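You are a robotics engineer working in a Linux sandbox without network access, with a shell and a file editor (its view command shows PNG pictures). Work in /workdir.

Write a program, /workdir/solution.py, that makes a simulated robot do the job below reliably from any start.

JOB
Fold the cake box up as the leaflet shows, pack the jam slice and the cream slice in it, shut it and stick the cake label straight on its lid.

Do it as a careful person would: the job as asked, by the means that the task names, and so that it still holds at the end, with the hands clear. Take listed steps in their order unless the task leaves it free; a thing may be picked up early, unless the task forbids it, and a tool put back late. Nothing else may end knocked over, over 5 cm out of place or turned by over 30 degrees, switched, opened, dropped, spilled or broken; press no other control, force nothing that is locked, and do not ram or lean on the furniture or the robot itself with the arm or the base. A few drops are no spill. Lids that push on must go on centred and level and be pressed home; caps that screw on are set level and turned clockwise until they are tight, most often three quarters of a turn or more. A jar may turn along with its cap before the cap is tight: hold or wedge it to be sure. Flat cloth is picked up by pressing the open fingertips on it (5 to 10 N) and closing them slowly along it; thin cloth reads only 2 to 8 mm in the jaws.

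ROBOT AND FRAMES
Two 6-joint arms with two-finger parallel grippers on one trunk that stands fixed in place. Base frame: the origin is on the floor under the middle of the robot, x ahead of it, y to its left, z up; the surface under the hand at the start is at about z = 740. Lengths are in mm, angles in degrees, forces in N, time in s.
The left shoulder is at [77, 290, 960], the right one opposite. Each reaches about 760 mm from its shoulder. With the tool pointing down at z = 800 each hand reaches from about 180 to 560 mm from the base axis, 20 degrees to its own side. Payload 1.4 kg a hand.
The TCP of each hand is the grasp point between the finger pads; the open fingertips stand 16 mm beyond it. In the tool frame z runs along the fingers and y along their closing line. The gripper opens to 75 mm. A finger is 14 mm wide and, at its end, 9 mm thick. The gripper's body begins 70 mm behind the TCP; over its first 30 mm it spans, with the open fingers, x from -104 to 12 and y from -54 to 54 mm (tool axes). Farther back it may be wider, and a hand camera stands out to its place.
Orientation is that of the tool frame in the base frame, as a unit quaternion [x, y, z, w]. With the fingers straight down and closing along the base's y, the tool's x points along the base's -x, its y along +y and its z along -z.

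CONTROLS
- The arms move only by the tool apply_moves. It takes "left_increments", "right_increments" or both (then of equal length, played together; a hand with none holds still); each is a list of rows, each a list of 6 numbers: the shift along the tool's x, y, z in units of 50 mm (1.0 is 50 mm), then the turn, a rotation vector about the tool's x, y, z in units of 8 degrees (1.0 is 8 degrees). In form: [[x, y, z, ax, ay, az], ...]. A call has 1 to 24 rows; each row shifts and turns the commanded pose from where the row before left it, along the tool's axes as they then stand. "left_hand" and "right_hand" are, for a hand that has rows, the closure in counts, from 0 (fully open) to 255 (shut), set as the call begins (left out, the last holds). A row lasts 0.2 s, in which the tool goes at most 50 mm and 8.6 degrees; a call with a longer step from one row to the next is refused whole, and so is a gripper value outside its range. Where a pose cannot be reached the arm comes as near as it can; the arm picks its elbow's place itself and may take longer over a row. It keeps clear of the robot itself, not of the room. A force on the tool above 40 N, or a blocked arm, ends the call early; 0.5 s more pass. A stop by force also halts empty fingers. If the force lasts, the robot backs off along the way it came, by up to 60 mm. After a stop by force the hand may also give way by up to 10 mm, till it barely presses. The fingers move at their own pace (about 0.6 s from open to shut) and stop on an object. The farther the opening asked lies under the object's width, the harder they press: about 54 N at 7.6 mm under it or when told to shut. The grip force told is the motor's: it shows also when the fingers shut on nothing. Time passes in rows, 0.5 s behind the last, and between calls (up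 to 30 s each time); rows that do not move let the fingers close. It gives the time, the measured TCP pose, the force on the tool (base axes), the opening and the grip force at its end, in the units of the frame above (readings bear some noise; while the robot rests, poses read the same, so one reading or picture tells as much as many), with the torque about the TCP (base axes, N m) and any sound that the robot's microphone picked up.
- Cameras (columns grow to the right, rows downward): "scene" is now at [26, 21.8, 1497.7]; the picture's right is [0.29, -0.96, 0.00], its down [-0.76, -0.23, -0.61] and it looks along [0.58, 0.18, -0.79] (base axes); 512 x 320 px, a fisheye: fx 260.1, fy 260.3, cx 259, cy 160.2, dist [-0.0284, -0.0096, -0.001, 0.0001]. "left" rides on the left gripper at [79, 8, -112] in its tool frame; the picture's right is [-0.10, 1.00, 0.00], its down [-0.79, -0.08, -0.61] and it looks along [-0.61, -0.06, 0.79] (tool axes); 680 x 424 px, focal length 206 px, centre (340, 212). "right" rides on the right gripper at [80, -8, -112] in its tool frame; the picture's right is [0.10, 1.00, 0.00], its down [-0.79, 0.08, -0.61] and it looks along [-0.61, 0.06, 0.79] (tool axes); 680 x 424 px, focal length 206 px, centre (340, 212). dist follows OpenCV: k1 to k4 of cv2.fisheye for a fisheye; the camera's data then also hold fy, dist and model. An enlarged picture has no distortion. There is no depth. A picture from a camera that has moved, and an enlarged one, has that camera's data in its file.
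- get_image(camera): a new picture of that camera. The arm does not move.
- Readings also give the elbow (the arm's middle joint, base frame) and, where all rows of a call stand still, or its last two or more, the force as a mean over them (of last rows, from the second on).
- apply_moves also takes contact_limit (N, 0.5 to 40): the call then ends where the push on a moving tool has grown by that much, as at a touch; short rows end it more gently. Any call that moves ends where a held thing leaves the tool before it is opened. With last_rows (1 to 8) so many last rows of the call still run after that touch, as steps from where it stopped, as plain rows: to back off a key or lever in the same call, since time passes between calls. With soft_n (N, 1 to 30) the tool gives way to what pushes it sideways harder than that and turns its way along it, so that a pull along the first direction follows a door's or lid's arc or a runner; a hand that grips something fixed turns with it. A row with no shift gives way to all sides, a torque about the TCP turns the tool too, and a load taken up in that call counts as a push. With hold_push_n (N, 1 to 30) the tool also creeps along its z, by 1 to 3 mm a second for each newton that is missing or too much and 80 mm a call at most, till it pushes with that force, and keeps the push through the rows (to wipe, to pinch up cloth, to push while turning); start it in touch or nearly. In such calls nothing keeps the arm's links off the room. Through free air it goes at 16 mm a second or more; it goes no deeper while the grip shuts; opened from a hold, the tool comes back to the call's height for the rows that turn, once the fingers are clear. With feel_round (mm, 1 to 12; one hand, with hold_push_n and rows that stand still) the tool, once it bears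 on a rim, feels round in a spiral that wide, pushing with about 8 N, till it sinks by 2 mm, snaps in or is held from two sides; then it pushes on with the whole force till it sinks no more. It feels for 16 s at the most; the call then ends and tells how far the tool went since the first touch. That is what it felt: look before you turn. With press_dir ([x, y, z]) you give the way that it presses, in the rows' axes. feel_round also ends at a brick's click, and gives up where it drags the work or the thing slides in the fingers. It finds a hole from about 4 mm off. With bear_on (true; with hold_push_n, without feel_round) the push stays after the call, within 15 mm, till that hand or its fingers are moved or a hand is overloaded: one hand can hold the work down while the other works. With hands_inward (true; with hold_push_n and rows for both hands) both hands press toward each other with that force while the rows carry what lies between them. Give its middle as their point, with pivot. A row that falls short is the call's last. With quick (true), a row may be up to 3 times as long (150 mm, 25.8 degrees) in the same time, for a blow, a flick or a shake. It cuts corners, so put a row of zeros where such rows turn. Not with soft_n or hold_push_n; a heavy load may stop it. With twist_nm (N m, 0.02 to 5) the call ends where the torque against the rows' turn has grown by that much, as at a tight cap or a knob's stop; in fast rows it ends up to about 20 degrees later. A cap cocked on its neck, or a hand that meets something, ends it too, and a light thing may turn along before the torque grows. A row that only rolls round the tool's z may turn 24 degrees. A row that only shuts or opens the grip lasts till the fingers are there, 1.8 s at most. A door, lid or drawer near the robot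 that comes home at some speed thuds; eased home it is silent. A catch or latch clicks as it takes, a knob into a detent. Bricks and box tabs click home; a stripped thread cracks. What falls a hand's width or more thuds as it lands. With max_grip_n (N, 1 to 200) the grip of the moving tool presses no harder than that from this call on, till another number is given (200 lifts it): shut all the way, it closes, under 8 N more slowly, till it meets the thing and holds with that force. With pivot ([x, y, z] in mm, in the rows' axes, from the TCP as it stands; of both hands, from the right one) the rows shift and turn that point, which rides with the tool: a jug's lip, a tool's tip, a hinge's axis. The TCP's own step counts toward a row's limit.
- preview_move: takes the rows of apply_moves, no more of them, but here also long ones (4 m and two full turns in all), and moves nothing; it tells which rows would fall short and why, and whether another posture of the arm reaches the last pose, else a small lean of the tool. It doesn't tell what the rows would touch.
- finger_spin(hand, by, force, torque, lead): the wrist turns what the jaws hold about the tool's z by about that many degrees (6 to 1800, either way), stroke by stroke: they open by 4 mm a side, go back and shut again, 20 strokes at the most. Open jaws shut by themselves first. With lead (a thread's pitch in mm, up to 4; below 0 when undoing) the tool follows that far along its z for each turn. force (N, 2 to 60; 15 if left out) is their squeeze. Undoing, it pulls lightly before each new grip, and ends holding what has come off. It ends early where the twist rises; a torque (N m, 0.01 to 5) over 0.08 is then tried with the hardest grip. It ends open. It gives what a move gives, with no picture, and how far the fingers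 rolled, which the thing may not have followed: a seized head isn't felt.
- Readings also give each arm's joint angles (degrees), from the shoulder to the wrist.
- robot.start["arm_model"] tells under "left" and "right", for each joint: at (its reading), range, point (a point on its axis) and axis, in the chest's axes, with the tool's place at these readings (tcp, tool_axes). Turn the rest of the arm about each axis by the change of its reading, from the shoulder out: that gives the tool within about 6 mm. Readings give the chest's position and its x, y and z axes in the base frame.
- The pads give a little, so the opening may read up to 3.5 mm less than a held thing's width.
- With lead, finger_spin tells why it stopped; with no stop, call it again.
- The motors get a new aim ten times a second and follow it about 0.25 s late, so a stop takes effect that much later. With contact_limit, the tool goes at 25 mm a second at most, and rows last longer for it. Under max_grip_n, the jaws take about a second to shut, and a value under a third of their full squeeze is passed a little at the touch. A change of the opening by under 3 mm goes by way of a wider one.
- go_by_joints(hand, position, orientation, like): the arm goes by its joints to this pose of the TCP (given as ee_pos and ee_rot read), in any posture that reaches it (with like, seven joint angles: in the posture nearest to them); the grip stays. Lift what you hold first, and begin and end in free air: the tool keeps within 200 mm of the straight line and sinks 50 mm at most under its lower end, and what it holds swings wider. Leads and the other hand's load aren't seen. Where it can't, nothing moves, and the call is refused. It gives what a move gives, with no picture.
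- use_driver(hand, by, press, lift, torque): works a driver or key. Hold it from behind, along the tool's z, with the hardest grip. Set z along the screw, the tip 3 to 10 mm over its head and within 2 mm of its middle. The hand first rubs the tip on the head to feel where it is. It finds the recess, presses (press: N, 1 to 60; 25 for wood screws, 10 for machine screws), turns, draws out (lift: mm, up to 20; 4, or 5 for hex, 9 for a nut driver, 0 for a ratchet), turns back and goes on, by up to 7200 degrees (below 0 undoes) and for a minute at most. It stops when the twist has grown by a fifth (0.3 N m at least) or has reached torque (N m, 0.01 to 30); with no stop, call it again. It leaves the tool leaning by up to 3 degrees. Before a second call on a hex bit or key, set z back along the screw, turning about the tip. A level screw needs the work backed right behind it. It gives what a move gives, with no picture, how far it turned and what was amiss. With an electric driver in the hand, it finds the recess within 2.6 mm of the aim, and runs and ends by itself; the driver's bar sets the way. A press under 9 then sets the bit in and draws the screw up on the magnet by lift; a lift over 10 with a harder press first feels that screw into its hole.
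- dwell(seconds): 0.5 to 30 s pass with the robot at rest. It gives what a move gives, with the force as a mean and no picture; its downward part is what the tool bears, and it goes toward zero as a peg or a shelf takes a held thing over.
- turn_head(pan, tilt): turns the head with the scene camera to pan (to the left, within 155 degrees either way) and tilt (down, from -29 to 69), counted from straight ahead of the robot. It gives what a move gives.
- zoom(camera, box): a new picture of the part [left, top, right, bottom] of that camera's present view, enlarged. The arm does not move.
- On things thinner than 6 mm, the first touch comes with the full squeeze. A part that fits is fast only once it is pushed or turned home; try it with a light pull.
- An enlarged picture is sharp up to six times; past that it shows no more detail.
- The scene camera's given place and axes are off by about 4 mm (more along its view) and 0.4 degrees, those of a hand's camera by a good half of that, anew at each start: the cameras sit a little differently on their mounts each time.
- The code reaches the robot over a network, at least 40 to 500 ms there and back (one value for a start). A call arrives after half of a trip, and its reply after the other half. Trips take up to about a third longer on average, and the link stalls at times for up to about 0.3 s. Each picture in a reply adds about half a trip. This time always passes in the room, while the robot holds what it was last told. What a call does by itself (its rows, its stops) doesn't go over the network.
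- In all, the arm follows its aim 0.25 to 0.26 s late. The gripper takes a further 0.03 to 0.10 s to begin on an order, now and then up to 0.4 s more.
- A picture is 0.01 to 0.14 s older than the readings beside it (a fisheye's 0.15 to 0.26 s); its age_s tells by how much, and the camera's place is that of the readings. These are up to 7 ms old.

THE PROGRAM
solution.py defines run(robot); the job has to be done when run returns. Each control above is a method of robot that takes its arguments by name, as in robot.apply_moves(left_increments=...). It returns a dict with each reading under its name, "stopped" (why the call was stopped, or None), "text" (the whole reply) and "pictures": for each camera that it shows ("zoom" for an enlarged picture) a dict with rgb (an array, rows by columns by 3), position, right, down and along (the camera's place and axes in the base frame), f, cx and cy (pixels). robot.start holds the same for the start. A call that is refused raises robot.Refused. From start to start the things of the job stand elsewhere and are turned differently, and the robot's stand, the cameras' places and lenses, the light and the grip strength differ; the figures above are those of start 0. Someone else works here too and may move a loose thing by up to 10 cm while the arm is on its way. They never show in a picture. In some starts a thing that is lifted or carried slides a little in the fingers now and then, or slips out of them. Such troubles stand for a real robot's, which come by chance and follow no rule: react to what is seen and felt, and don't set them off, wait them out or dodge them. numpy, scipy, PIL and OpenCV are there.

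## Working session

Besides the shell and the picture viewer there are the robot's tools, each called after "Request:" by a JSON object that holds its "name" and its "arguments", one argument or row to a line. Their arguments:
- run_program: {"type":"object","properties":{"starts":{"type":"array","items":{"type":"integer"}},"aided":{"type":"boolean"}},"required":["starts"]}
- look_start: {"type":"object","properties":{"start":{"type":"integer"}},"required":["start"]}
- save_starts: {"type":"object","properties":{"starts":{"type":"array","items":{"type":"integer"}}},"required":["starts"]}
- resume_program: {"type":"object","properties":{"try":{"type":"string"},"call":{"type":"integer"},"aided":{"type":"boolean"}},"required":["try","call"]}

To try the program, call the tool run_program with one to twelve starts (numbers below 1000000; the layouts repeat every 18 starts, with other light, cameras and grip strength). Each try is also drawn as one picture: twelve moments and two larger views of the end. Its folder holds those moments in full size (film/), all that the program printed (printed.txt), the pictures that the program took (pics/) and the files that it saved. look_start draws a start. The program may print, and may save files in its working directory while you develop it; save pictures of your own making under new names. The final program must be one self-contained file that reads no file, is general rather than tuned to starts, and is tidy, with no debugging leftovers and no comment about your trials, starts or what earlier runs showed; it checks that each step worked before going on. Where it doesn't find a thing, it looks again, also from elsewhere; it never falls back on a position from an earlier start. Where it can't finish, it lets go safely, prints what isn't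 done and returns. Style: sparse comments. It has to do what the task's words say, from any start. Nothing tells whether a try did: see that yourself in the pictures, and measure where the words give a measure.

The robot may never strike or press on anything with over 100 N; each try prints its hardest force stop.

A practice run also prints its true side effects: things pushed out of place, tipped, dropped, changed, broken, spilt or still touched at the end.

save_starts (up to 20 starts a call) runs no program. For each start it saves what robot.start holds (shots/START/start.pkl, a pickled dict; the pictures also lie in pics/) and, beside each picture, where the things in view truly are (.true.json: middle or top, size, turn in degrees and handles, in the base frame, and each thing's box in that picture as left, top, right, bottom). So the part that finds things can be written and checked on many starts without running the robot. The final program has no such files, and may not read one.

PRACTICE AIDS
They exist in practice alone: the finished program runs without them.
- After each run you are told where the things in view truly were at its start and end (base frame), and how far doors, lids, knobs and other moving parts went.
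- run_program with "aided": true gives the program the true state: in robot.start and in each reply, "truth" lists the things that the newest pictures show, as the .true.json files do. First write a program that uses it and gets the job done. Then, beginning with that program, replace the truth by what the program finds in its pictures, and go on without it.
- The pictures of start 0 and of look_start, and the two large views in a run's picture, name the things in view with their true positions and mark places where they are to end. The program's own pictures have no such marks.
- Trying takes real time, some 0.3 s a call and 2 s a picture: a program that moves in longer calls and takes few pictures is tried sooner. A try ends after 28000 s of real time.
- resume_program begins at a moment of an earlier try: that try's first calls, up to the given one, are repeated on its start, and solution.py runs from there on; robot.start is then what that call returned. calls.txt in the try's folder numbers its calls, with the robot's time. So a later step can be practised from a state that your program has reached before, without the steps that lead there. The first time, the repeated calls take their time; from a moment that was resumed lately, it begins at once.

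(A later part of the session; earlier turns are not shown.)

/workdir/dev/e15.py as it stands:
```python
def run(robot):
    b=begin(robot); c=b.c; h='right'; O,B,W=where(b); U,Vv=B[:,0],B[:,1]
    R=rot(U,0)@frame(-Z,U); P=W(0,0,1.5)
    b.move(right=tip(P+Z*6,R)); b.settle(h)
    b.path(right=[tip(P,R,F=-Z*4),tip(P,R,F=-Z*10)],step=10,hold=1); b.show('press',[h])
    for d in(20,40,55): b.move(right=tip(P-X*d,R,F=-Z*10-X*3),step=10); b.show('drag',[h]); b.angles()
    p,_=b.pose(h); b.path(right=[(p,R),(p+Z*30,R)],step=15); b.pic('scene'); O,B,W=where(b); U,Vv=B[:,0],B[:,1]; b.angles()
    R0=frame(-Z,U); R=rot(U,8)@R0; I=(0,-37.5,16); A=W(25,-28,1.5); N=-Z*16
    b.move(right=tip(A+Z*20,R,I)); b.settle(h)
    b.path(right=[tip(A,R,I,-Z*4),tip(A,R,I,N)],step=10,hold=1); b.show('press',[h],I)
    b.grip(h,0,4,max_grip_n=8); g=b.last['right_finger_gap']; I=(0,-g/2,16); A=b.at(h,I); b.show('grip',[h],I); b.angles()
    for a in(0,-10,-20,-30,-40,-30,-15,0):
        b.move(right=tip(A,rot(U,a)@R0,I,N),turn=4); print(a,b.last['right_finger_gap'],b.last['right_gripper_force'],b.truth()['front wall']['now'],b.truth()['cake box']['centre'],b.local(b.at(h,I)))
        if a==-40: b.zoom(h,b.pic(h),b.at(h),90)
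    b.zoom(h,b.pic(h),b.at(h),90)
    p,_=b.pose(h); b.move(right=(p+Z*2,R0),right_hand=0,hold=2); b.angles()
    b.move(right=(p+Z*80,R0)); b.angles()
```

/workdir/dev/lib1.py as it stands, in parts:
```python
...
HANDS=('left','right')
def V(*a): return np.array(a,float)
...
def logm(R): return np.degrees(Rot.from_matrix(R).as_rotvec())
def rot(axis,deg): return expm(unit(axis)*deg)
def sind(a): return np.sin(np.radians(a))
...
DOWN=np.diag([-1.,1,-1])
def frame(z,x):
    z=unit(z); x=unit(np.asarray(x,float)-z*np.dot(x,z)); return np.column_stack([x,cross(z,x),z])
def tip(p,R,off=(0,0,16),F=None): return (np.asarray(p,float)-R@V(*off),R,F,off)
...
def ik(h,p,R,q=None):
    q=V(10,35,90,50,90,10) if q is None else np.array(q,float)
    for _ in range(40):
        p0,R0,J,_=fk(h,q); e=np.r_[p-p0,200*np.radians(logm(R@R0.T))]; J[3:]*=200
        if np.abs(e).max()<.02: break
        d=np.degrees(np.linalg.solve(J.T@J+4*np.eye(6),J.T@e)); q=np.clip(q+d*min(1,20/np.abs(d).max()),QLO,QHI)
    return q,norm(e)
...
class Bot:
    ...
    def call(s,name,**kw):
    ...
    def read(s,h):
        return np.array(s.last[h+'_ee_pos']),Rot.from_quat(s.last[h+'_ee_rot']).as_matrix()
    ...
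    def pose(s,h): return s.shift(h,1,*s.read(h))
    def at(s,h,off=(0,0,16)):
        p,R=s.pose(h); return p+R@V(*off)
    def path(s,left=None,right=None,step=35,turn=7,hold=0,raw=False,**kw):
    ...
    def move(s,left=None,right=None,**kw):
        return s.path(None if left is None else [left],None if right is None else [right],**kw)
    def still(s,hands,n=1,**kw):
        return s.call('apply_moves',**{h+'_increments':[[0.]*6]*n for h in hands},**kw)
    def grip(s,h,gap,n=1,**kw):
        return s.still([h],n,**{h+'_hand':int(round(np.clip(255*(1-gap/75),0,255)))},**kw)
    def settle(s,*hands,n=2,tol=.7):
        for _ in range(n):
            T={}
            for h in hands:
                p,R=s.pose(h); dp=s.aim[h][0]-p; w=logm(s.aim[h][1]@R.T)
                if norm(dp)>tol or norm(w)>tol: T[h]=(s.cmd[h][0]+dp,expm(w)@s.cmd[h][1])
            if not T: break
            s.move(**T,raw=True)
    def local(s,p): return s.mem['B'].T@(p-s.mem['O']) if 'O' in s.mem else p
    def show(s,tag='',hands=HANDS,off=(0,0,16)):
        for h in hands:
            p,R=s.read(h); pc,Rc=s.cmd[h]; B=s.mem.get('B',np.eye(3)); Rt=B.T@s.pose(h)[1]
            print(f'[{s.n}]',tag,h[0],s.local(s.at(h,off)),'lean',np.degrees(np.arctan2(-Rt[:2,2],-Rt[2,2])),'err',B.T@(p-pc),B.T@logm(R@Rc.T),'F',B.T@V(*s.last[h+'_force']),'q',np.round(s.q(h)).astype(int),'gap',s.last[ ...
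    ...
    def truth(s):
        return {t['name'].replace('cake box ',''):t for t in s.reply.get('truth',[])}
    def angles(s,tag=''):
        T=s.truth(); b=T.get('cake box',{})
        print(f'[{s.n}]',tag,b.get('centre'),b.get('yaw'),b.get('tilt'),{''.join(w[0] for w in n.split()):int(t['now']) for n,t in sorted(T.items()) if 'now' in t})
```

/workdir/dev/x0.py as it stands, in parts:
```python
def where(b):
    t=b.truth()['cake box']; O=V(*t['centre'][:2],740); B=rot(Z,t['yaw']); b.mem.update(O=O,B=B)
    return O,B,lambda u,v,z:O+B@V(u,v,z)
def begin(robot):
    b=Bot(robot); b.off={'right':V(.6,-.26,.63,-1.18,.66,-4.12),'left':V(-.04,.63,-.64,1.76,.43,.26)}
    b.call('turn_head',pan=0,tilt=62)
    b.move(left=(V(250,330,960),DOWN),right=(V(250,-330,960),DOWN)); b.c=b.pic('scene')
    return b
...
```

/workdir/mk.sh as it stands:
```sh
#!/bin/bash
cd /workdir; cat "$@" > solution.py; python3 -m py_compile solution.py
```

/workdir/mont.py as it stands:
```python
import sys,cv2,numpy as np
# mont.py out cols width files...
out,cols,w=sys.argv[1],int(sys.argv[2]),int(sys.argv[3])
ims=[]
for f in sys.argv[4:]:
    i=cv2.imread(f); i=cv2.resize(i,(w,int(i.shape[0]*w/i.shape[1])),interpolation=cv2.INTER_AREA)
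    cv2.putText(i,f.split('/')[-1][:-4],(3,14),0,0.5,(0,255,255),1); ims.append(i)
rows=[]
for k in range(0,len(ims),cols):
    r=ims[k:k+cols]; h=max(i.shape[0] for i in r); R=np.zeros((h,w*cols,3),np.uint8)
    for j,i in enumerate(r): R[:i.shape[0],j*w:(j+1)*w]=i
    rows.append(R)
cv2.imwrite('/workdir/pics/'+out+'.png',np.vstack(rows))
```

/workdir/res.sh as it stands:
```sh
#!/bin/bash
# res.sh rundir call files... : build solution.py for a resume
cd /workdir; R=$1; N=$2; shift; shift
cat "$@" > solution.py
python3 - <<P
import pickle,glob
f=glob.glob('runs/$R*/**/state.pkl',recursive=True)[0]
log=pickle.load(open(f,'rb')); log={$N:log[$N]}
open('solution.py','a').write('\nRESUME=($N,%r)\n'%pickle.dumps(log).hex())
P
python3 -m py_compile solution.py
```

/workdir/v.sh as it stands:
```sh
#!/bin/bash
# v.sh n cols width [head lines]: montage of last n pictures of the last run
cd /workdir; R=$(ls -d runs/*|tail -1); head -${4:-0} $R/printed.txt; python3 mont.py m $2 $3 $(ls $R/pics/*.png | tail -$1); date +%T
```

Request:
{"name": "run_program", "arguments": {
  "starts": [3],
  "aided": true
}}

```text
start 3: the program ran to its end; ended at 39 s after 31 calls; force stops 1, the hardest at 40 N; side effects: none; picture: runs/024_start3/film.png
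truly, at the start (base frame, mm): cake box middle [407.0, -41.0, 741.0], turned -89.0 degrees; jam slice middle [354.0, 199.0, 753.0], turned -63.0 degrees; cake box inside top [411.0, -41.0, 742.0], turned -89.0 degrees; cream slice middle [621.0, 228.0, 753.0], turned -139.0 degrees; cake label middle [468.0, -371.0, 815.0], turned -108.0 degrees; cake box right front ear middle [339.0, -145.0, 741.0], turned to -0.0 degrees (shut 90.0, open 0.0); cake box left front ear middle [335.0, 61.0, 741.0], turned to -0.0 degrees (shut 90.0, open 0.0); cake box right outer wall middle [409.0, -153.0, 741.0], turned to -0.0 degrees (shut 90.0, open 0.0); cake box right wall top middle [409.0, -181.0, 741.0], turned to -0.0 degrees (shut 90.0, open 0.0); cake box front wall middle [335.0, -42.0, 741.0], turned to 0.0 degrees (shut 90.0, open 0.0); cake box right inner wall middle [410.0, -209.0, 741.0], turned to -0.0 degrees (shut 90.0, open 0.0); cake box left outer wall middle [405.0, 71.0, 741.0], turned to -0.0 degrees (shut 90.0, open 0.0); cake box left wall top middle [405.0, 99.0, 741.0], turned to -0.0 degrees (shut 90.0, open 0.0); cake box left inner wall middle [404.0, 127.0, 741.0], turned to -0.0 degrees (shut 90.0, open 0.0); cake box right back ear middle [479.0, -143.0, 741.0], turned to 0.0 degrees (shut 90.0, open 0.0); cake box left back ear middle [475.0, 63.0, 741.0], turned to 0.0 degrees (shut 90.0, open 0.0)
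truly, at the end (base frame, mm): cake box middle [373.0, -40.0, 741.0], turned -88.0 degrees; jam slice middle [354.0, 199.0, 753.0], turned -63.0 degrees; cake box inside top [377.0, -40.0, 742.0], turned -88.0 degrees; cream slice middle [621.0, 228.0, 753.0], turned -139.0 degrees; cake label middle [468.0, -371.0, 815.0], turned -108.0 degrees; cake box front wall middle [302.0, -42.0, 741.0], turned to 0.8 degrees (shut 90.0, open 0.0); cake box right front ear middle [306.0, -145.0, 742.0], turned to 0.7 degrees (shut 90.0, open 0.0); cake box right outer wall middle [377.0, -152.0, 741.0], turned to 0.2 degrees (shut 90.0, open 0.0); cake box left front ear middle [300.0, 61.0, 741.0], turned to 0.3 degrees (shut 90.0, open 0.0); cake box right wall top middle [378.0, -180.0, 741.0], turned to -0.0 degrees (shut 90.0, open 0.0); cake box back wall middle [445.0, -38.0, 741.0], turned to 0.0 degrees (shut 90.0, open 0.0); cake box right inner wall middle [379.0, -208.0, 741.0], turned to -0.0 degrees (shut 90.0, open 0.0); cake box left outer wall middle [370.0, 72.0, 741.0], turned to 0.2 degrees (shut 90.0, open 0.0); cake box right back ear middle [447.0, -141.0, 741.0], turned to 0.0 degrees (shut 90.0, open 0.0); cake box left wall top middle [369.0, 100.0, 741.0], turned to -0.0 degrees (shut 90.0, open 0.0); cake box left back ear middle [440.0, 65.0, 741.0], turned to 0.1 degrees (shut 90.0, open 0.0)
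truly, parts that move: cake box right front ear turns from 90 (shut) to 0 (open) degrees: -0 at the start, -0 to 0.7 on the way, 0.7 at the end; cake box left front ear turns from 90 (shut) to 0 (open) degrees: -0 at the start, -0 to 0.3 on the way, 0.3 at the end; cake box right outer wall turns from 90 (shut) to 0 (open) degrees: -0 at the start, -0 to 0.2 on the way, 0.2 at the end; cake box right wall top turns from 90 (shut) to 0 (open) degrees: -0 at the start, -0 to -0 on the way, -0 at the end; cake box front wall turns from 90 (shut) to 0 (open) degrees: 0 at the start, 0 to 0.9 on the way, 0.8 at the end; cake box right inner wall turns from 90 (shut) to 0 (open) degrees: -0 at the start, -0 to -0 on the way, -0 at the end; cake box left outer wall turns from 90 (shut) to 0 (open) degrees: -0 at the start, -0 to 0.3 on the way, 0.2 at the end; cake box left wall top turns from 90 (shut) to 0 (open) degrees: -0 at the start, -0 to -0 on the way, -0 at the end
.4 -0.8  0.9] lean [0.2 0.6] err [-4.5 13.1 26.5] [ 2.8  0.5 -0.2] F [ 2.7 -3.7 10.8] q [ 40  55  75  51  89 -46] gap 74.9 0.1
[8] drag r [ -3.5 -20.7   1. ] lean [0.7 0.8] err [-11.9  33.7  26.3] [6.9 2.2 0.7] F [-0.1  3.9  9. ] q [ 42  52  81  48  88 -44] gap 74.9 0.0
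[8]  [397.0, -40.0, 741.0] -89.0 0 {'bw': 0, 'fw': 0, 'lbe': 0, 'lfe': 0, 'low': 0, 'lwt': 0, 'l': 0, 'rbe': 0, 'rfe': 0, 'row': 0, 'rwt': 0}
[9] drag r [ -6.4 -37.1   1.3] lean [1.1 0.7] err [-14.5  36.   24.7] [6.7 2.7 0.8] F [-2.5  6.1  8.9] q [ 44  50  86  45  88 -43] gap 74.6 0.0
[9]  [386.0, -38.0, 741.0] -88.0 0 {'bw': 0, 'fw': 0, 'lbe': 0, 'lfe': 0, 'low': 0, 'lwt': 0, 'l': 0, 'rbe': 0, 'rfe': 0, 'row': 0, 'rwt': 0}
[10] drag r [ -6.1 -54.5   1.4] lean [1.1 0.6] err [-14.2  32.6  23.4] [6.5 2.6 0.9] F [-2.6  5.7  8.5] q [ 46  47  90  43  88 -41] gap 74.6 0.0
[10]  [371.0, -39.0, 741.0] -88.0 0 {'bw': 0, 'fw': 0, 'lbe': 0, 'lfe': 0, 'low': 0, 'lwt': 0, 'l': 0, 'rbe': 0, 'rfe': 0, 'row': 0, 'rwt': 0}
[12]  [371.0, -39.0, 741.0] -88.0 0 {'bw': 0, 'fw': 0, 'lbe': 0, 'lfe': 0, 'low': 0, 'lwt': 0, 'l': 0, 'rbe': 0, 'rfe': 0, 'row': 0, 'rwt': 0}
[16] press r [ 26.3 -35.3  -0.7] lean [-0.1 -6.4] err [-13.2  32.5  27.1] [8.4 0.9 0.3] F [-0.7 -0.3 17.5] q [ 51  36 114  26  94 -36] gap 75.1 0.1
[17] grip r [ 26.4 -37.3  -0.8] lean [-0.3 -6.7] err [-13.1  33.8  27.2] [8.7 0.7 0.4] F [-0.9 -0.1 15.9] q [ 51  36 114  26  95 -36] gap 68.1 6.8
[17]  [369.0, -39.0, 741.0] -89.0 0 {'bw': 0, 'fw': 0, 'lbe': 0, 'lfe': 0, 'low': 0, 'lwt': 0, 'rbe': 0, 'rfe': 0, 'riw': 0, 'row': 0, 'rwt': 0}
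  [18] ['stopped in row 2 (right hand): the force on the tool passed its limit at 40 N (the readings are from after the stop); the commanded pose is now the measured one']
0 66.4 0.0 0.9 [372.0, -40.0, 741.0] [ 30.7 -33.6   3.2]
-10 66.3 0.1 0.9 [372.0, -40.0, 741.0] [ 27.  -37.5   0. ]
-20 66.2 0.1 0.9 [372.0, -40.0, 741.0] [ 28.1 -35.8   0.9]
-30 65.7 0.0 0.9 [372.0, -40.0, 741.0] [ 27.3 -35.2   2. ]
-40 65.3 0.1 0.9 [372.0, -40.0, 741.0] [ 26.8 -34.1   3.4]
-30 65.6 0.0 0.9 [372.0, -40.0, 741.0] [ 26.5 -35.5   2.3]
-15 66.2 0.1 0.9 [372.0, -40.0, 741.0] [ 26.6 -36.9   1. ]
0 66.3 0.1 0.9 [372.0, -40.0, 741.0] [ 27.1 -38.   -0.4]
[30]  [373.0, -40.0, 741.0] -88.0 0 {'bw': 0, 'fw': 0, 'lbe': 0, 'lfe': 0, 'low': 0, 'lwt': 0, 'rbe': 0, 'rfe': 0, 'riw': 0, 'row': 0, 'rwt': 0}
[31]  [373.0, -40.0, 741.0] -88.0 0 {'bw': 0, 'fw': 0, 'lbe': 0, 'lfe': 0, 'low': 0, 'lwt': 0, 'rbe': 0, 'rfe': 0, 'riw': 0, 'row': 0, 'rwt': 0}
```

```bash
cd /workdir; ./v.sh 4 4 450 0
```

```text
11:52:05
```

View /workdir/pics/m.png

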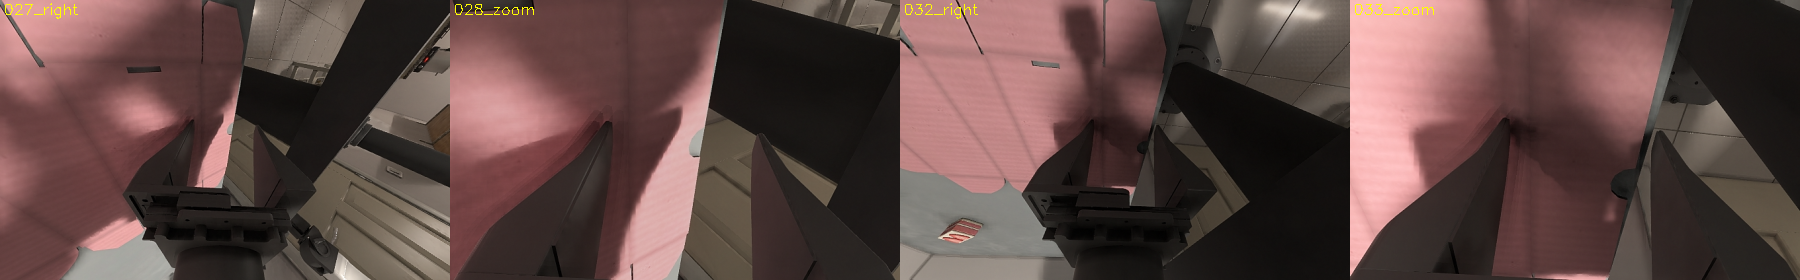

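```bash
cd /workdir
python3 - <<'E'
s=open('dev/e15.py').read()
s=s.replace("""    for d in(20,40,55): b.move(right=tip(P-X*d,R,F=-Z*10-X*3),step=10); b.show('drag',[h]); b.angles()
""","""    for d in range(40,140,8):
        b.move(right=tip(P-X*d,R,F=-Z*10-X*4),step=10)
        if b.truth()['cake box']['centre'][0]<349: break
    print(d)
""")
open('dev/e15.py','w').write(s)
E
./mk.sh dev/lib1.py dev/x0.py dev/e15.py
```

```text
(no output)
```

Request:
{"name": "run_program", "arguments": {
  "starts": [3],
  "aided": true
}}

```text
start 3: the program ran to its end; ended at 41 s after 33 calls; force stops 0; side effects: none; picture: runs/025_start3/film.png
truly, at the start (base frame, mm): cake box middle [407.0, -41.0, 741.0], turned -89.0 degrees; jam slice middle [354.0, 199.0, 753.0], turned -63.0 degrees; cake box inside top [411.0, -41.0, 742.0], turned -89.0 degrees; cream slice middle [621.0, 228.0, 753.0], turned -139.0 degrees; cake label middle [468.0, -371.0, 815.0], turned -108.0 degrees; cake box right front ear middle [339.0, -145.0, 741.0], turned to -0.0 degrees (shut 90.0, open 0.0); cake box left front ear middle [335.0, 61.0, 741.0], turned to -0.0 degrees (shut 90.0, open 0.0); cake box right outer wall middle [409.0, -153.0, 741.0], turned to -0.0 degrees (shut 90.0, open 0.0); cake box right wall top middle [409.0, -181.0, 741.0], turned to -0.0 degrees (shut 90.0, open 0.0); cake box front wall middle [335.0, -42.0, 741.0], turned to 0.0 degrees (shut 90.0, open 0.0); cake box right inner wall middle [410.0, -209.0, 741.0], turned to -0.0 degrees (shut 90.0, open 0.0); cake box left outer wall middle [405.0, 71.0, 741.0], turned to -0.0 degrees (shut 90.0, open 0.0); cake box left wall top middle [405.0, 99.0, 741.0], turned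 to -0.0 degrees (shut 90.0, open 0.0); cake box left inner wall middle [404.0, 127.0, 741.0], turned to -0.0 degrees (shut 90.0, open 0.0); cake box right back ear middle [479.0, -143.0, 741.0], turned to 0.0 degrees (shut 90.0, open 0.0); cake box left back ear middle [475.0, 63.0, 741.0], turned to 0.0 degrees (shut 90.0, open 0.0)
truly, at the end (base frame, mm): cake box middle [349.0, -37.0, 741.0], turned -87.0 degrees; jam slice middle [354.0, 199.0, 753.0], turned -63.0 degrees; cake box inside top [352.0, -37.0, 742.0], turned -87.0 degrees; cream slice middle [621.0, 228.0, 753.0], turned -139.0 degrees; cake label middle [468.0, -371.0, 815.0], turned -108.0 degrees; cake box front wall middle [279.0, -41.0, 750.0], turned to 21.7 degrees (shut 90.0, open 0.0); cake box right front ear middle [285.0, -144.0, 750.0], turned to 0.3 degrees (shut 90.0, open 0.0); cake box right outer wall middle [354.0, -149.0, 741.0], turned to 0.2 degrees (shut 90.0, open 0.0); cake box left front ear middle [275.0, 62.0, 750.0], turned to 0.1 degrees (shut 90.0, open 0.0); cake box right wall top middle [355.0, -177.0, 741.0], turned to 0.0 degrees (shut 90.0, open 0.0); cake box back wall middle [421.0, -34.0, 741.0], turned to -0.0 degrees (shut 90.0, open 0.0); cake box left outer wall middle [343.0, 75.0, 741.0], turned to 0.0 degrees (shut 90.0, open 0.0); cake box right inner wall middle [357.0, -205.0, 741.0], turned to 0.0 degrees (shut 90.0, open 0.0); cake box right back ear middle [424.0, -137.0, 741.0], turned to 0.0 degrees (shut 90.0, open 0.0); cake box left wall top middle [342.0, 103.0, 741.0], turned to -0.0 degrees (shut 90.0, open 0.0); cake box left back ear middle [414.0, 69.0, 741.0], turned to 0.0 degrees (shut 90.0, open 0.0)
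truly, parts that move: cake box right front ear turns from 90 (shut) to 0 (open) degrees: -0 at the start, -0 to 0.3 on the way, 0.3 at the end; cake box left front ear turns from 90 (shut) to 0 (open) degrees: -0 at the start, -0 to 0.1 on the way, 0.1 at the end; cake box right outer wall turns from 90 (shut) to 0 (open) degrees: -0 at the start, -0 to 0.2 on the way, 0.2 at the end; cake box right wall top turns from 90 (shut) to 0 (open) degrees: -0 at the start, -0 to -0 on the way, 0 at the end; cake box front wall turns from 90 (shut) to 0 (open) degrees: 0 at the start, 0 to 61.1 on the way, 21.7 at the end; cake box right inner wall turns from 90 (shut) to 0 (open) degrees: -0 at the start, -0 to -0 on the way, 0 at the end; cake box left outer wall turns from 90 (shut) to 0 (open) degrees: -0 at the start, -0 to 0.2 on the way, 0 at the end; cake box left wall top turns from 90 (shut) to 0 (open) degrees: -0 at the start, -0 to -0 on the way, -0 at the end
[5] press r [-0.3 -1.9  0.7] lean [0.1 0.6] err [-4.4 12.  26.3] [ 2.8  0.3 -0.2] F [ 3.3 -3.5 11. ] q [ 41  55  75  51  89 -45] gap 74.9 0.0
88
[14]  [346.0, -37.0, 741.0] -87.0 0 {'bw': 0, 'fw': 0, 'lbe': 0, 'lfe': 0, 'liw': 0, 'low': 0, 'lwt': 0, 'rbe': 0, 'rfe': 0, 'row': 0, 'rwt': 0}
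[18] press r [ 28.8 -34.5  -0.6] lean [-0.6 -6. ] err [-10.2  30.9  25.1] [7.6 0.3 0.2] F [ 3.  -3.8 16.2] q [ 54  34 118  25  94 -34] gap 74.9 0.0
[19] grip r [ 27.7 -37.1  -0.3] lean [-0.2 -7.2] err [-11.1  33.8  25.1] [8.8 0.6 0.3] F [-0.6 -0.6 14.8] q [ 54  34 119  24  95 -34] gap 63.6 8.8
[19]  [346.0, -37.0, 741.0] -87.0 0 {'bw': 0, 'fw': 0, 'lbe': 0, 'lfe': 0, 'low': 0, 'lwt': 0, 'rbe': 0, 'rfe': 0, 'riw': 0, 'row': 0, 'rwt': 0}
0 63.0 7.7 8.8 [346.0, -37.0, 741.0] [ 28.8 -36.3  -0.1]
-10 60.5 3.3 21.5 [346.0, -37.0, 741.0] [ 28.6 -36.2   0.5]
-20 58.8 8.1 34.5 [346.0, -37.0, 741.0] [ 28.3 -34.7   1.2]
-30 56.3 8.4 47.9 [346.0, -37.0, 741.0] [ 28.1 -33.3   2.1]
-40 53.0 6.4 61.1 [346.0, -37.0, 741.0] [ 27.8 -31.9   2.1]
-30 53.3 7.3 48.8 [346.0, -37.0, 741.0] [ 27.2 -35.5   2. ]
-15 53.7 10.3 29.5 [346.0, -37.0, 741.0] [ 27.1 -39.6   0.7]
0 53.7 10.5 12.0 [346.0, -37.0, 741.0] [ 27.6 -41.2   0.1]
[32]  [349.0, -37.0, 741.0] -87.0 0 {'bw': 0, 'fw': 21, 'lbe': 0, 'lfe': 0, 'low': 0, 'lwt': 0, 'rbe': 0, 'rfe': 0, 'riw': 0, 'row': 0, 'rwt': 0}
[33]  [349.0, -37.0, 741.0] -87.0 0 {'bw': 0, 'fw': 21, 'lbe': 0, 'lfe': 0, 'low': 0, 'lwt': 0, 'rbe': 0, 'rfe': 0, 'riw': 0, 'row': 0, 'rwt': 0}
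```

```bash
cd /workdir; ./v.sh 4 4 450 0
```

```text
11:53:48
```

View /workdir/pics/m.png

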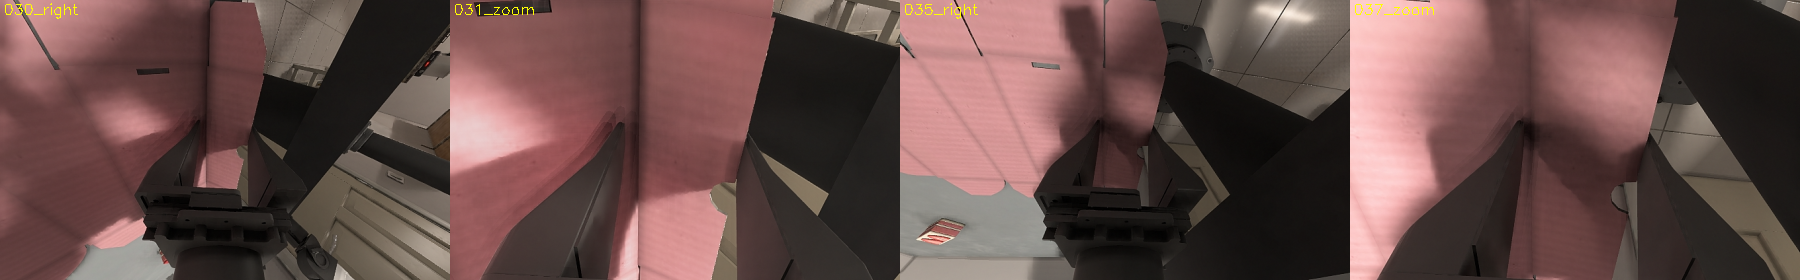

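```bash
cd /workdir
cat > dev/e16.py <<'E'
def run(robot):
    b=Bot(robot); h='right'; O,B,W=where(b); U,Vv=B[:,0],B[:,1]; R0=frame(-Z,U); N=-Z*14
    fw=lambda t='':print(t,b.last['right_finger_gap'],b.last['right_gripper_force'],b.truth().get('front wall',{}).get('now'),b.truth()['cake box']['centre'],b.truth()['cake box']['tilt'])
    fw('start'); p,R=b.pose(h)
    b.move(right=(p+Z*3,R),right_hand=0,hold=2); fw('open')
    b.move(right=(p+Z*50-R[:,2]*30,R)); fw('rest'); b.call('dwell',seconds=10); fw('10s')
    I=(0,-37.5,16); R=rot(U,0)@R0
    b.move(right=tip(W(25,-25,70),R,I)); b.path(right=[tip(W(25,-25,10),R,I),tip(W(25,-25,1.5),R,I,-Z*4)],step=20); fw('down')
    b.path(right=[tip(W(25,-8,1.5),R,I,-Z*4)],step=10); fw('in')
    b.move(right=tip(W(25,-46,4),R),right_hand=255,max_grip_n=15,hold=5); fw('shut')
    b.grip(h,40,2); fw('rest90')
    for a in(15,30,45):
        O,B,W=where(b); U=B[:,0]; C=W(25,-46,1.5)
        b.move(right=tip(C+Z,R,F=-Z*3),right_hand=255,max_grip_n=30,hold=4); fw('shut')
        b.path(right=[tip(C+Z*sind(k)*8,rot(U,-k)@R,F=N) for k in(0,a/2,a)],step=20,turn=5); fw(a)
        b.move(right=tip(C+Z*(3+sind(a)*30),rot(U,-a)@R),right_hand=0,hold=2); b.move(right=tip(C+Z*20,R),hold=1); fw('rest')
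    b.move(right=tip(C+Z*90,R)); fw(); b.call('dwell',seconds=30); fw('30s')
E
./res.sh 025 24 dev/lib1.py dev/x0.py dev/e16.py
```

```text
(no output)
```

Request:
{"name": "resume_program", "arguments": {
  "try": "runs/025_start3",
  "call": 24,
  "aided": true
}}

```text
start 3: the program ran to its end; ended at 107 s after 22 calls; force stops 2, the hardest at 40 N; side effects: none; picture: runs/026_start3/film.png
truly, at the start (base frame, mm): cake box middle [407.0, -41.0, 741.0], turned -89.0 degrees; jam slice middle [354.0, 199.0, 753.0], turned -63.0 degrees; cake box inside top [411.0, -41.0, 742.0], turned -89.0 degrees; cream slice middle [621.0, 228.0, 753.0], turned -139.0 degrees; cake label middle [468.0, -371.0, 815.0], turned -108.0 degrees; cake box right front ear middle [339.0, -145.0, 741.0], turned to -0.0 degrees (shut 90.0, open 0.0); cake box left front ear middle [335.0, 61.0, 741.0], turned to -0.0 degrees (shut 90.0, open 0.0); cake box right outer wall middle [409.0, -153.0, 741.0], turned to -0.0 degrees (shut 90.0, open 0.0); cake box right wall top middle [409.0, -181.0, 741.0], turned to -0.0 degrees (shut 90.0, open 0.0); cake box front wall middle [335.0, -42.0, 741.0], turned to 0.0 degrees (shut 90.0, open 0.0); cake box right inner wall middle [410.0, -209.0, 741.0], turned to -0.0 degrees (shut 90.0, open 0.0); cake box left outer wall middle [405.0, 71.0, 741.0], turned to -0.0 degrees (shut 90.0, open 0.0); cake box left wall top middle [405.0, 99.0, 741.0], turned to -0.0 degrees (shut 90.0, open 0.0); cake box left inner wall middle [404.0, 127.0, 741.0], turned to -0.0 degrees (shut 90.0, open 0.0); cake box right back ear middle [479.0, -143.0, 741.0], turned to 0.0 degrees (shut 90.0, open 0.0); cake box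 left back ear middle [475.0, 63.0, 741.0], turned to 0.0 degrees (shut 90.0, open 0.0)
truly, at the end (base frame, mm): cake box middle [444.0, -35.0, 741.0], turned -89.0 degrees; jam slice middle [355.0, 199.0, 753.0], turned -62.0 degrees; cake box inside top [448.0, -35.0, 742.0], turned -89.0 degrees; cream slice middle [621.0, 228.0, 753.0], turned -139.0 degrees; cake label middle [468.0, -371.0, 815.0], turned -108.0 degrees; cake box front wall middle [385.0, -36.0, 763.0], turned to 60.2 degrees (shut 90.0, open 0.0); cake box right front ear middle [389.0, -139.0, 762.0], turned to 0.8 degrees (shut 90.0, open 0.0); cake box right outer wall middle [447.0, -147.0, 741.0], turned to 0.1 degrees (shut 90.0, open 0.0); cake box left front ear middle [384.0, 67.0, 762.0], turned to 0.3 degrees (shut 90.0, open 0.0); cake box back wall middle [516.0, -33.0, 741.0], turned to 0.1 degrees (shut 90.0, open 0.0); cake box right wall top middle [447.0, -175.0, 741.0], turned to 0.0 degrees (shut 90.0, open 0.0); cake box right back ear middle [517.0, -136.0, 742.0], turned to 0.8 degrees (shut 90.0, open 0.0); cake box right inner wall middle [448.0, -203.0, 741.0], turned to -0.0 degrees (shut 90.0, open 0.0); cake box left outer wall middle [441.0, 77.0, 741.0], turned to 0.0 degrees (shut 90.0, open 0.0); cake box left back ear middle [512.0, 70.0, 742.0], turned to 0.8 degrees (shut 90.0, open 0.0); cake box left wall top middle [441.0, 105.0, 741.0], turned to 0.0 degrees (shut 90.0, open 0.0)
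truly, parts that move: cake box right front ear turns from 90 (shut) to 0 (open) degrees: -0 at the start, -0 to 0.9 on the way, 0.8 at the end; cake box left front ear turns from 90 (shut) to 0 (open) degrees: -0 at the start, -0 to 0.3 on the way, 0.3 at the end; cake box right outer wall turns from 90 (shut) to 0 (open) degrees: -0 at the start, -0 to 0.6 on the way, 0.1 at the end; cake box right wall top turns from 90 (shut) to 0 (open) degrees: -0 at the start, -0.1 to -0 on the way, 0 at the end; cake box front wall turns from 90 (shut) to 0 (open) degrees: 0 at the start, -0.1 to 113.8 on the way, 60.2 at the end; cake box right inner wall turns from 90 (shut) to 0 (open) degrees: -0 at the start, -0.1 to -0 on the way, -0 at the end; cake box left outer wall turns from 90 (shut) to 0 (open) degrees: -0 at the start, -0 to 0.9 on the way, 0 at the end; cake box left wall top turns from 90 (shut) to 0 (open) degrees: -0 at the start, -0.1 to -0 on the way, 0 at the end
start 55.4 5.7 58.7 [344.0, -37.0, 741.0] 0
open 74.7 0.0 25.3 [345.0, -37.0, 741.0] 0
  [26] ['right hand out of reach, approached as far as the arm can: row 1 (row 1: joint 4 at its end (1 is at the shoulder); short by 8.0 mm and 0.0 degrees)']
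rest 74.8 0.0 25.3 [345.0, -37.0, 741.0] 0
10s 74.8 0.0 25.3 [345.0, -37.0, 741.0] 0
down 74.8 0.0 25.3 [345.0, -37.0, 741.0] 0
in 74.8 0.0 25.2 [348.0, -37.0, 741.0] 0
shut 38.8 0.1 25.0 [369.0, -36.0, 741.0] 0
rest90 40.1 0.0 24.9 [371.0, -36.0, 741.0] 0
shut 17.8 22.4 39.9 [404.0, -40.0, 741.0] 0
15 14.0 27.1 59.7 [404.0, -40.0, 741.0] 0
rest 75.1 0.1 27.1 [414.0, -38.0, 741.0] 0
shut 24.4 1.4 52.5 [437.0, -37.0, 741.0] 0
30 1.5 30.9 113.8 [427.0, -35.0, 742.0] 1
  [39] ['right hand out of reach, approached as far as the arm can: row 2 (row 2: joint 4 at its end (1 is at the shoulder); short by 12.0 mm and 1.0 degrees)']
rest 74.7 0.0 57.2 [438.0, -38.0, 741.0] 0
shut 26.2 0.0 85.5 [440.0, -37.0, 741.0] 0
  [42] ['right hand out of reach, approached as far as the arm can: row 9 (row 9: joint 4 at its end (1 is at the shoulder); short by 2.0 mm and 4.0 degrees)', 'stopped in row 9 (right hand): the force on the tool passed its limit at 40 N (the readings are from after the stop); the commanded pose is now the measured one']
45 1.6 31.0 113.8 [436.0, -39.0, 743.0] 2
  [43] ['right hand out of reach, approached as far as the arm can: row 1 (row 1: joint 4 at its end (1 is at the shoulder); short by 4.0 mm and 7.0 degrees)', 'stopped in row 2 (right hand): the force on the tool passed its limit at 40 N (the readings are from after the stop); the commanded pose is now the measured one']
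rest 34.3 0.4 73.1 [444.0, -36.0, 741.0] 0
 34.3 0.0 60.3 [444.0, -35.0, 741.0] 0
30s 34.3 0.0 60.2 [444.0, -35.0, 741.0] 0
```

```bash
cd /workdir
cat > dev/e14.py <<'E'
def run(robot):
    b=begin(robot); h='right'
    for N,F,tilt,turn,a1,k in((16,6,1.2,4,12,.7),(16,6,1.2,1,12,.7),(16,4,1.2,4,12,.7),(16,9,1.2,4,12,.7),(24,9,1.2,4,12,.7),(10,4,1.2,4,12,.7),(16,6,.5,4,12,.7),(16,6,1.2,4,12,.2),(16,6,0.5,4,12,1),(24,6,.5,4,12,.8)):
        O,B,W=where(b); U=B[:,0]; R0=frame(-Z,U)
        R=rot(U,4)@R0; E=(0,37.5,16); ln=lambda:round(np.degrees(np.arcsin(b.pose(h)[1][2,1])),1)
        b.move(right=tip(W(25,-105,8),R,E),right_hand=0); b.settle(h)
        b.path(right=[tip(W(25,-105,.5),R,E,-Z*2),tip(W(25,-94,.5),R,E,-Z*2+B[:,1]*2)],step=6); P=b.at(h,E); P[2]=740; s=f'N{N} F{F} t{tilt} turn{turn} k{k}: {b.local(b.at(h,E))} moved {b.truth()["cake box"]["centre"][0]-O[0]}'
        R=rot(U,tilt)@R0; M=(0,-37.5*k,16); t=tip(P,R,E)
        b.path(right=[(t[0],R,-Z*4,(0,0,16)),(t[0],R,-Z*N,M)],step=10,hold=1); l0=ln()
        b.grip(h,0,4,max_grip_n=F); g=b.last['right_finger_gap']; I=(0,-g/2,16); A=b.at(h,I); s+=f' lean {l0} {ln()} gap {g} {b.last["right_gripper_force"]} in {b.local(A)} out {b.local(b.at(h,(0,g/2,16)))} moved {b.truth()["cake box"]["centre"][0]-O[0]} ->'
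        A[2]=741.5
        b.path(right=[tip(A,rot(U,-a)@R,I,-Z*N) for a in np.linspace(0,a1,a1//turn+1)[1:]],step=49,turn=8)
        for k in range(2):
            s+=f' ({b.last["right_finger_gap"]} {b.truth().get("front wall",{}).get("now")})'
            if b.last['right_finger_gap']<g-10: break
            b.still([h],2)
        R2=rot(U,-a1)@R; p,_=b.pose(h)
        b.move(right=(p+Z*3,R2),right_hand=0,hold=1); b.move(right=(p+Z*20,R),hold=1); print(s,'rest',b.truth().get("front wall",{}).get("now"))
E
./mk.sh dev/lib1.py dev/x0.py dev/e14.py
```

```text
(no output)
```

Request:
{"name": "run_program", "arguments": {
  "starts": [3],
  "aided": true
}}

```text
start 3: the program ran to its end; ended at 179 s after 95 calls; force stops 0; side effects: none; picture: runs/027_start3/film.png
truly, at the start (base frame, mm): cake box middle [407.0, -41.0, 741.0], turned -89.0 degrees; jam slice middle [354.0, 199.0, 753.0], turned -63.0 degrees; cake box inside top [411.0, -41.0, 742.0], turned -89.0 degrees; cream slice middle [621.0, 228.0, 753.0], turned -139.0 degrees; cake label middle [468.0, -371.0, 815.0], turned -108.0 degrees; cake box right front ear middle [339.0, -145.0, 741.0], turned to -0.0 degrees (shut 90.0, open 0.0); cake box left front ear middle [335.0, 61.0, 741.0], turned to -0.0 degrees (shut 90.0, open 0.0); cake box right outer wall middle [409.0, -153.0, 741.0], turned to -0.0 degrees (shut 90.0, open 0.0); cake box right wall top middle [409.0, -181.0, 741.0], turned to -0.0 degrees (shut 90.0, open 0.0); cake box front wall middle [335.0, -42.0, 741.0], turned to 0.0 degrees (shut 90.0, open 0.0); cake box right inner wall middle [410.0, -209.0, 741.0], turned to -0.0 degrees (shut 90.0, open 0.0); cake box left outer wall middle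 [405.0, 71.0, 741.0], turned to -0.0 degrees (shut 90.0, open 0.0); cake box left wall top middle [405.0, 99.0, 741.0], turned to -0.0 degrees (shut 90.0, open 0.0); cake box left inner wall middle [404.0, 127.0, 741.0], turned to -0.0 degrees (shut 90.0, open 0.0); cake box right back ear middle [479.0, -143.0, 741.0], turned to 0.0 degrees (shut 90.0, open 0.0); cake box left back ear middle [475.0, 63.0, 741.0], turned to 0.0 degrees (shut 90.0, open 0.0)
truly, at the end (base frame, mm): cake box middle [443.0, -32.0, 741.0], turned -89.0 degrees; jam slice middle [354.0, 199.0, 753.0], turned -63.0 degrees; cake box inside top [447.0, -32.0, 742.0], turned -89.0 degrees; cream slice middle [621.0, 228.0, 753.0], turned -139.0 degrees; cake label middle [468.0, -371.0, 815.0], turned -108.0 degrees; cake box front wall middle [371.0, -33.0, 742.0], turned to 1.2 degrees (shut 90.0, open 0.0); cake box right front ear middle [375.0, -136.0, 742.0], turned to 1.3 degrees (shut 90.0, open 0.0); cake box right outer wall middle [445.0, -144.0, 741.0], turned to 0.5 degrees (shut 90.0, open 0.0); cake box back wall middle [515.0, -31.0, 741.0], turned to -0.0 degrees (shut 90.0, open 0.0); cake box left front ear middle [371.0, 70.0, 742.0], turned to 0.5 degrees (shut 90.0, open 0.0); cake box right wall top middle [445.0, -172.0, 742.0], turned to -0.0 degrees (shut 90.0, open 0.0); cake box left outer wall middle [441.0, 80.0, 741.0], turned to 0.2 degrees (shut 90.0, open 0.0); cake box right back ear middle [515.0, -134.0, 741.0], turned to 0.3 degrees (shut 90.0, open 0.0); cake box right inner wall middle [446.0, -200.0, 742.0], turned to -0.0 degrees (shut 90.0, open 0.0); cake box left wall top middle [440.0, 108.0, 741.0], turned to -0.1 degrees (shut 90.0, open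 0.0); cake box left back ear middle [511.0, 72.0, 741.0], turned to 0.3 degrees (shut 90.0, open 0.0)
truly, parts that move: cake box right front ear turns from 90 (shut) to 0 (open) degrees: -0 at the start, -0 to 1.3 on the way, 1.3 at the end; cake box left front ear turns from 90 (shut) to 0 (open) degrees: -0 at the start, -0 to 0.5 on the way, 0.5 at the end; cake box right outer wall turns from 90 (shut) to 0 (open) degrees: -0 at the start, -0 to 0.9 on the way, 0.5 at the end; cake box right wall top turns from 90 (shut) to 0 (open) degrees: -0 at the start, -0 to -0 on the way, -0 at the end; cake box front wall turns from 90 (shut) to 0 (open) degrees: 0 at the start, 0 to 16 on the way, 1.2 at the end; cake box right inner wall turns from 90 (shut) to 0 (open) degrees: -0 at the start, -0 to -0 on the way, -0 at the end; cake box left outer wall turns from 90 (shut) to 0 (open) degrees: -0 at the start, -0 to 0.3 on the way, 0.2 at the end; cake box left wall top turns from 90 (shut) to 0 (open) degrees: -0 at the start, -0.1 to -0 on the way, -0.1 at the end
N16 F6 t1.2 turn4 k0.7: [ 22.2 -90.2   1.2] moved 7.0 lean -0.3 -0.2 gap 67.2 8.8 in [ 21.4 -24.1  -0.5] out [ 21.3 -91.3  -0.7] moved 8.0 -> (53.1 0.1) rest 0.2
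N16 F6 t1.2 turn1 k0.7: [ 22.7 -90.9   0.8] moved 6.0 lean -0.4 -0.4 gap 73.5 8.7 in [ 22.1 -20.   -0.6] out [ 22.  -93.5  -1.1] moved 6.0 -> (47.4 0.9) rest 0.9
N16 F4 t1.2 turn4 k0.7: [ 22.6 -88.6   0.9] moved 9.0 lean -0.5 -0.5 gap 72.8 6.8 in [ 21.5 -17.5  -0.7] out [ 21.7 -90.3  -1.3] moved 9.0 -> (71.0 0.2) (53.0 0.2) rest 0.2
N16 F9 t1.2 turn4 k0.7: [ 23.8 -90.9   0.7] moved 6.0 lean -0.2 -0.3 gap 73.7 9.2 in [ 23.2 -19.2  -0.8] out [ 23.  -92.9  -1.2] moved 6.0 -> (61.6 0.2) rest 0.2
N24 F9 t1.2 turn4 k0.7: [ 24.5 -92.7   0.5] moved 4.0 lean -0.2 -0.2 gap 74.4 11.0 in [ 23.6 -21.8  -1.8] out [ 23.6 -96.2  -2.1] moved 4.0 -> (58.4 0.3) rest 0.3
N10 F4 t1.2 turn4 k0.7: [ 23.3 -92.4   0.4] moved 5.0 lean -0.7 -0.4 gap 72.5 2.4 in [ 21.6 -21.2   0.2] out [ 21.6 -93.7  -0.3] moved 6.0 -> (56.3 1.2) rest 1.2
N16 F6 t0.5 turn4 k0.7: [ 24.8 -95.5   1. ] moved 1.0 lean 0.1 1.2 gap 59.9 9.8 in [ 23.9 -37.1  -0.7] out [ 23.8 -96.9   0.6] moved 2.0 -> (44.9 1.2) rest 1.2
N16 F6 t1.2 turn4 k0.2: [ 24.3 -96.    0.2] moved 0.0 lean -0.5 -0.3 gap 71.6 7.6 in [ 23.8 -26.5  -0.8] out [ 23.7 -98.1  -1.2] moved 0.0 -> (70.7 16.0) (54.6 0.6) rest 0.6
N16 F6 t0.5 turn4 k1: [ 25.2 -95.6   0.9] moved 1.0 lean 0.3 1.0 gap 67.8 9.5 in [ 24.9 -31.1  -0.9] out [ 25.  -98.9   0.3] moved 0.0 -> (53.4 1.1) rest 1.1
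N24 F6 t0.5 turn4 k0.8: [ 23.1 -94.9   0.5] moved 2.0 lean 0.4 0.3 gap 74.0 5.3 in [ 23.1 -24.7  -2.1] out [ 22.9 -98.7  -1.7] moved 2.0 -> (59.4 1.2) rest 1.2
```

```bash
cd /workdir
cat > dev/e17.py <<'E'
def run(robot):
    b=Bot(robot); rng=np.random.default_rng(5); out=[]
    b.move(left=(V(300,300,950),DOWN),right=(V(300,-300,950),DOWN),left_hand=0,right_hand=0,hold=2)
    def rows(h,ps):
        p0,R0=b.cmd[h]; o=[]
        for p,R in ps:
            o.append([float(x) for x in(*(R0.T@(p-p0)/50),*(logm(R0.T@R)/8))]); p0,R0=p,R
        return o
    def ori(s):
        return rot(X,-s*rng.uniform(-8,45))@rot(Y,rng.uniform(-30,15))@rot(Z,-s*rng.uniform(-60,130))@DOWN
    n=0; t0=time.time()
    while n<700:
        if n==450: b.still(HANDS,4,left_hand=255,right_hand=255)
        s=rng.choice([1,-1]); A,Bh=('left','right') if s>0 else ('right','left')
        Ra,Rb=ori(s),ori(-s); pa=V(rng.uniform(300,450),s*rng.uniform(10,100),rng.uniform(790,830))
        pb=pa+V(rng.uniform(-110,110),s*40,rng.uniform(-40,50)); far=V(pb[0],-s*230,pb[2])
        if max(ik(A,pa,Ra)[1],ik(Bh,far,Rb)[1],ik(Bh,pb-s*Y*90,Rb)[1])>.1: continue
        n+=1
        try: r=robot.preview_move(**{A+'_increments':rows(A,[(pa,Ra)]*2),Bh+'_increments':rows(Bh,[(far,Rb),(pb,Rb)])})
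        except robot.Refused as e: print(e); continue
        out.append((A,pa,Ra,far,pb,Rb,n>450,r['text']))
        if n<4: print(r['text'])
    pickle.dump(out,open('coll.pkl','wb')); print(time.time()-t0)
E
./mk.sh dev/lib1.py dev/e17.py
```

```text
(no output)
```

Request:
{"name": "run_program", "arguments": {
  "starts": [3],
  "aided": true
}}

```text
start 3: the program ran to its end; ended at 61 s after 703 calls; force stops 0; side effects: none; picture: runs/028_start3/film.png
truly, at the start (base frame, mm): cake box middle [407.0, -41.0, 741.0], turned -89.0 degrees; jam slice middle [354.0, 199.0, 753.0], turned -63.0 degrees; cake box inside top [411.0, -41.0, 742.0], turned -89.0 degrees; cream slice middle [621.0, 228.0, 753.0], turned -139.0 degrees; cake label middle [468.0, -371.0, 815.0], turned -108.0 degrees; cake box right front ear middle [339.0, -145.0, 741.0], turned to -0.0 degrees (shut 90.0, open 0.0); cake box left front ear middle [335.0, 61.0, 741.0], turned to -0.0 degrees (shut 90.0, open 0.0); cake box right outer wall middle [409.0, -153.0, 741.0], turned to -0.0 degrees (shut 90.0, open 0.0); cake box right wall top middle [409.0, -181.0, 741.0], turned to -0.0 degrees (shut 90.0, open 0.0); cake box front wall middle [335.0, -42.0, 741.0], turned to 0.0 degrees (shut 90.0, open 0.0); cake box right inner wall middle [410.0, -209.0, 741.0], turned to -0.0 degrees (shut 90.0, open 0.0); cake box left outer wall middle [405.0, 71.0, 741.0], turned to -0.0 degrees (shut 90.0, open 0.0); cake box left wall top middle [405.0, 99.0, 741.0], turned to -0.0 degrees (shut 90.0, open 0.0); cake box left inner wall middle [404.0, 127.0, 741.0], turned to -0.0 degrees (shut 90.0, open 0.0); cake box right back ear middle [479.0, -143.0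, 741.0], turned to 0.0 degrees (shut 90.0, open 0.0); cake box left back ear middle [475.0, 63.0, 741.0], turned to 0.0 degrees (shut 90.0, open 0.0)
truly, at the end (base frame, mm): cake box middle [407.0, -41.0, 741.0], turned -89.0 degrees; jam slice middle [354.0, 199.0, 753.0], turned -63.0 degrees; cake box inside top [411.0, -41.0, 742.0], turned -89.0 degrees; cream slice middle [621.0, 228.0, 753.0], turned -139.0 degrees; cake label middle [468.0, -371.0, 815.0], turned -108.0 degrees; cake box right inner wall middle [410.0, -209.0, 741.0], turned to -0.0 degrees (shut 90.0, open 0.0); cake box right front ear middle [339.0, -145.0, 741.0], turned to -0.0 degrees (shut 90.0, open 0.0); cake box right wall top middle [409.0, -181.0, 741.0], turned to -0.0 degrees (shut 90.0, open 0.0); cake box right outer wall middle [409.0, -153.0, 741.0], turned to -0.0 degrees (shut 90.0, open 0.0); label feeder middle [513.0, -386.0, 777.0], turned -108.0 degrees; cake box left inner wall middle [404.0, 127.0, 741.0], turned to -0.0 degrees (shut 90.0, open 0.0); cake box left wall top middle [405.0, 99.0, 741.0], turned to -0.0 degrees (shut 90.0, open 0.0); cake box right back ear middle [479.0, -143.0, 741.0], turned to 0.0 degrees (shut 90.0, open 0.0); cake box left front ear middle [335.0, 61.0, 741.0], turned to -0.0 degrees (shut 90.0, open 0.0); cake box left outer wall middle [405.0, 71.0, 741.0], turned to -0.0 degrees (shut 90.0, open 0.0); cake box front wall middle [335.0, -42.0, 741.0], turned to 0.0 degrees (shut 90.0, open 0.0)
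truly, parts that move: cake box right front ear turns from 90 (shut) to 0 (open) degrees: -0 at the start, -0 to -0 on the way, -0 at the end; cake box left front ear turns from 90 (shut) to 0 (open) degrees: -0 at the start, -0 to -0 on the way, -0 at the end; cake box right outer wall turns from 90 (shut) to 0 (open) degrees: -0 at the start, -0 to -0 on the way, -0 at the end; cake box right wall top turns from 90 (shut) to 0 (open) degrees: -0 at the start, -0 to -0 on the way, -0 at the end; cake box front wall turns from 90 (shut) to 0 (open) degrees: 0 at the start, 0 to 0 on the way, 0 at the end; cake box right inner wall turns from 90 (shut) to 0 (open) degrees: -0 at the start, -0 to -0 on the way, -0 at the end; cake box left outer wall turns from 90 (shut) to 0 (open) degrees: -0 at the start, -0 to -0 on the way, -0 at the end; cake box left wall top turns from 90 (shut) to 0 (open) degrees: -0 at the start, -0 to -0 on the way, -0 at the end
left hand would fall short: row 2 (row 2: the arm would meet the other arm; short by 120.0 mm and 0.0 degrees; another posture of the arm reaches the last pose)
left hand would fall short: row 2 (row 2: the arm would meet the other arm; short by 105.0 mm and 0.0 degrees; another posture of the arm reaches the last pose)
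every row is in reach
280.4494717121124
```

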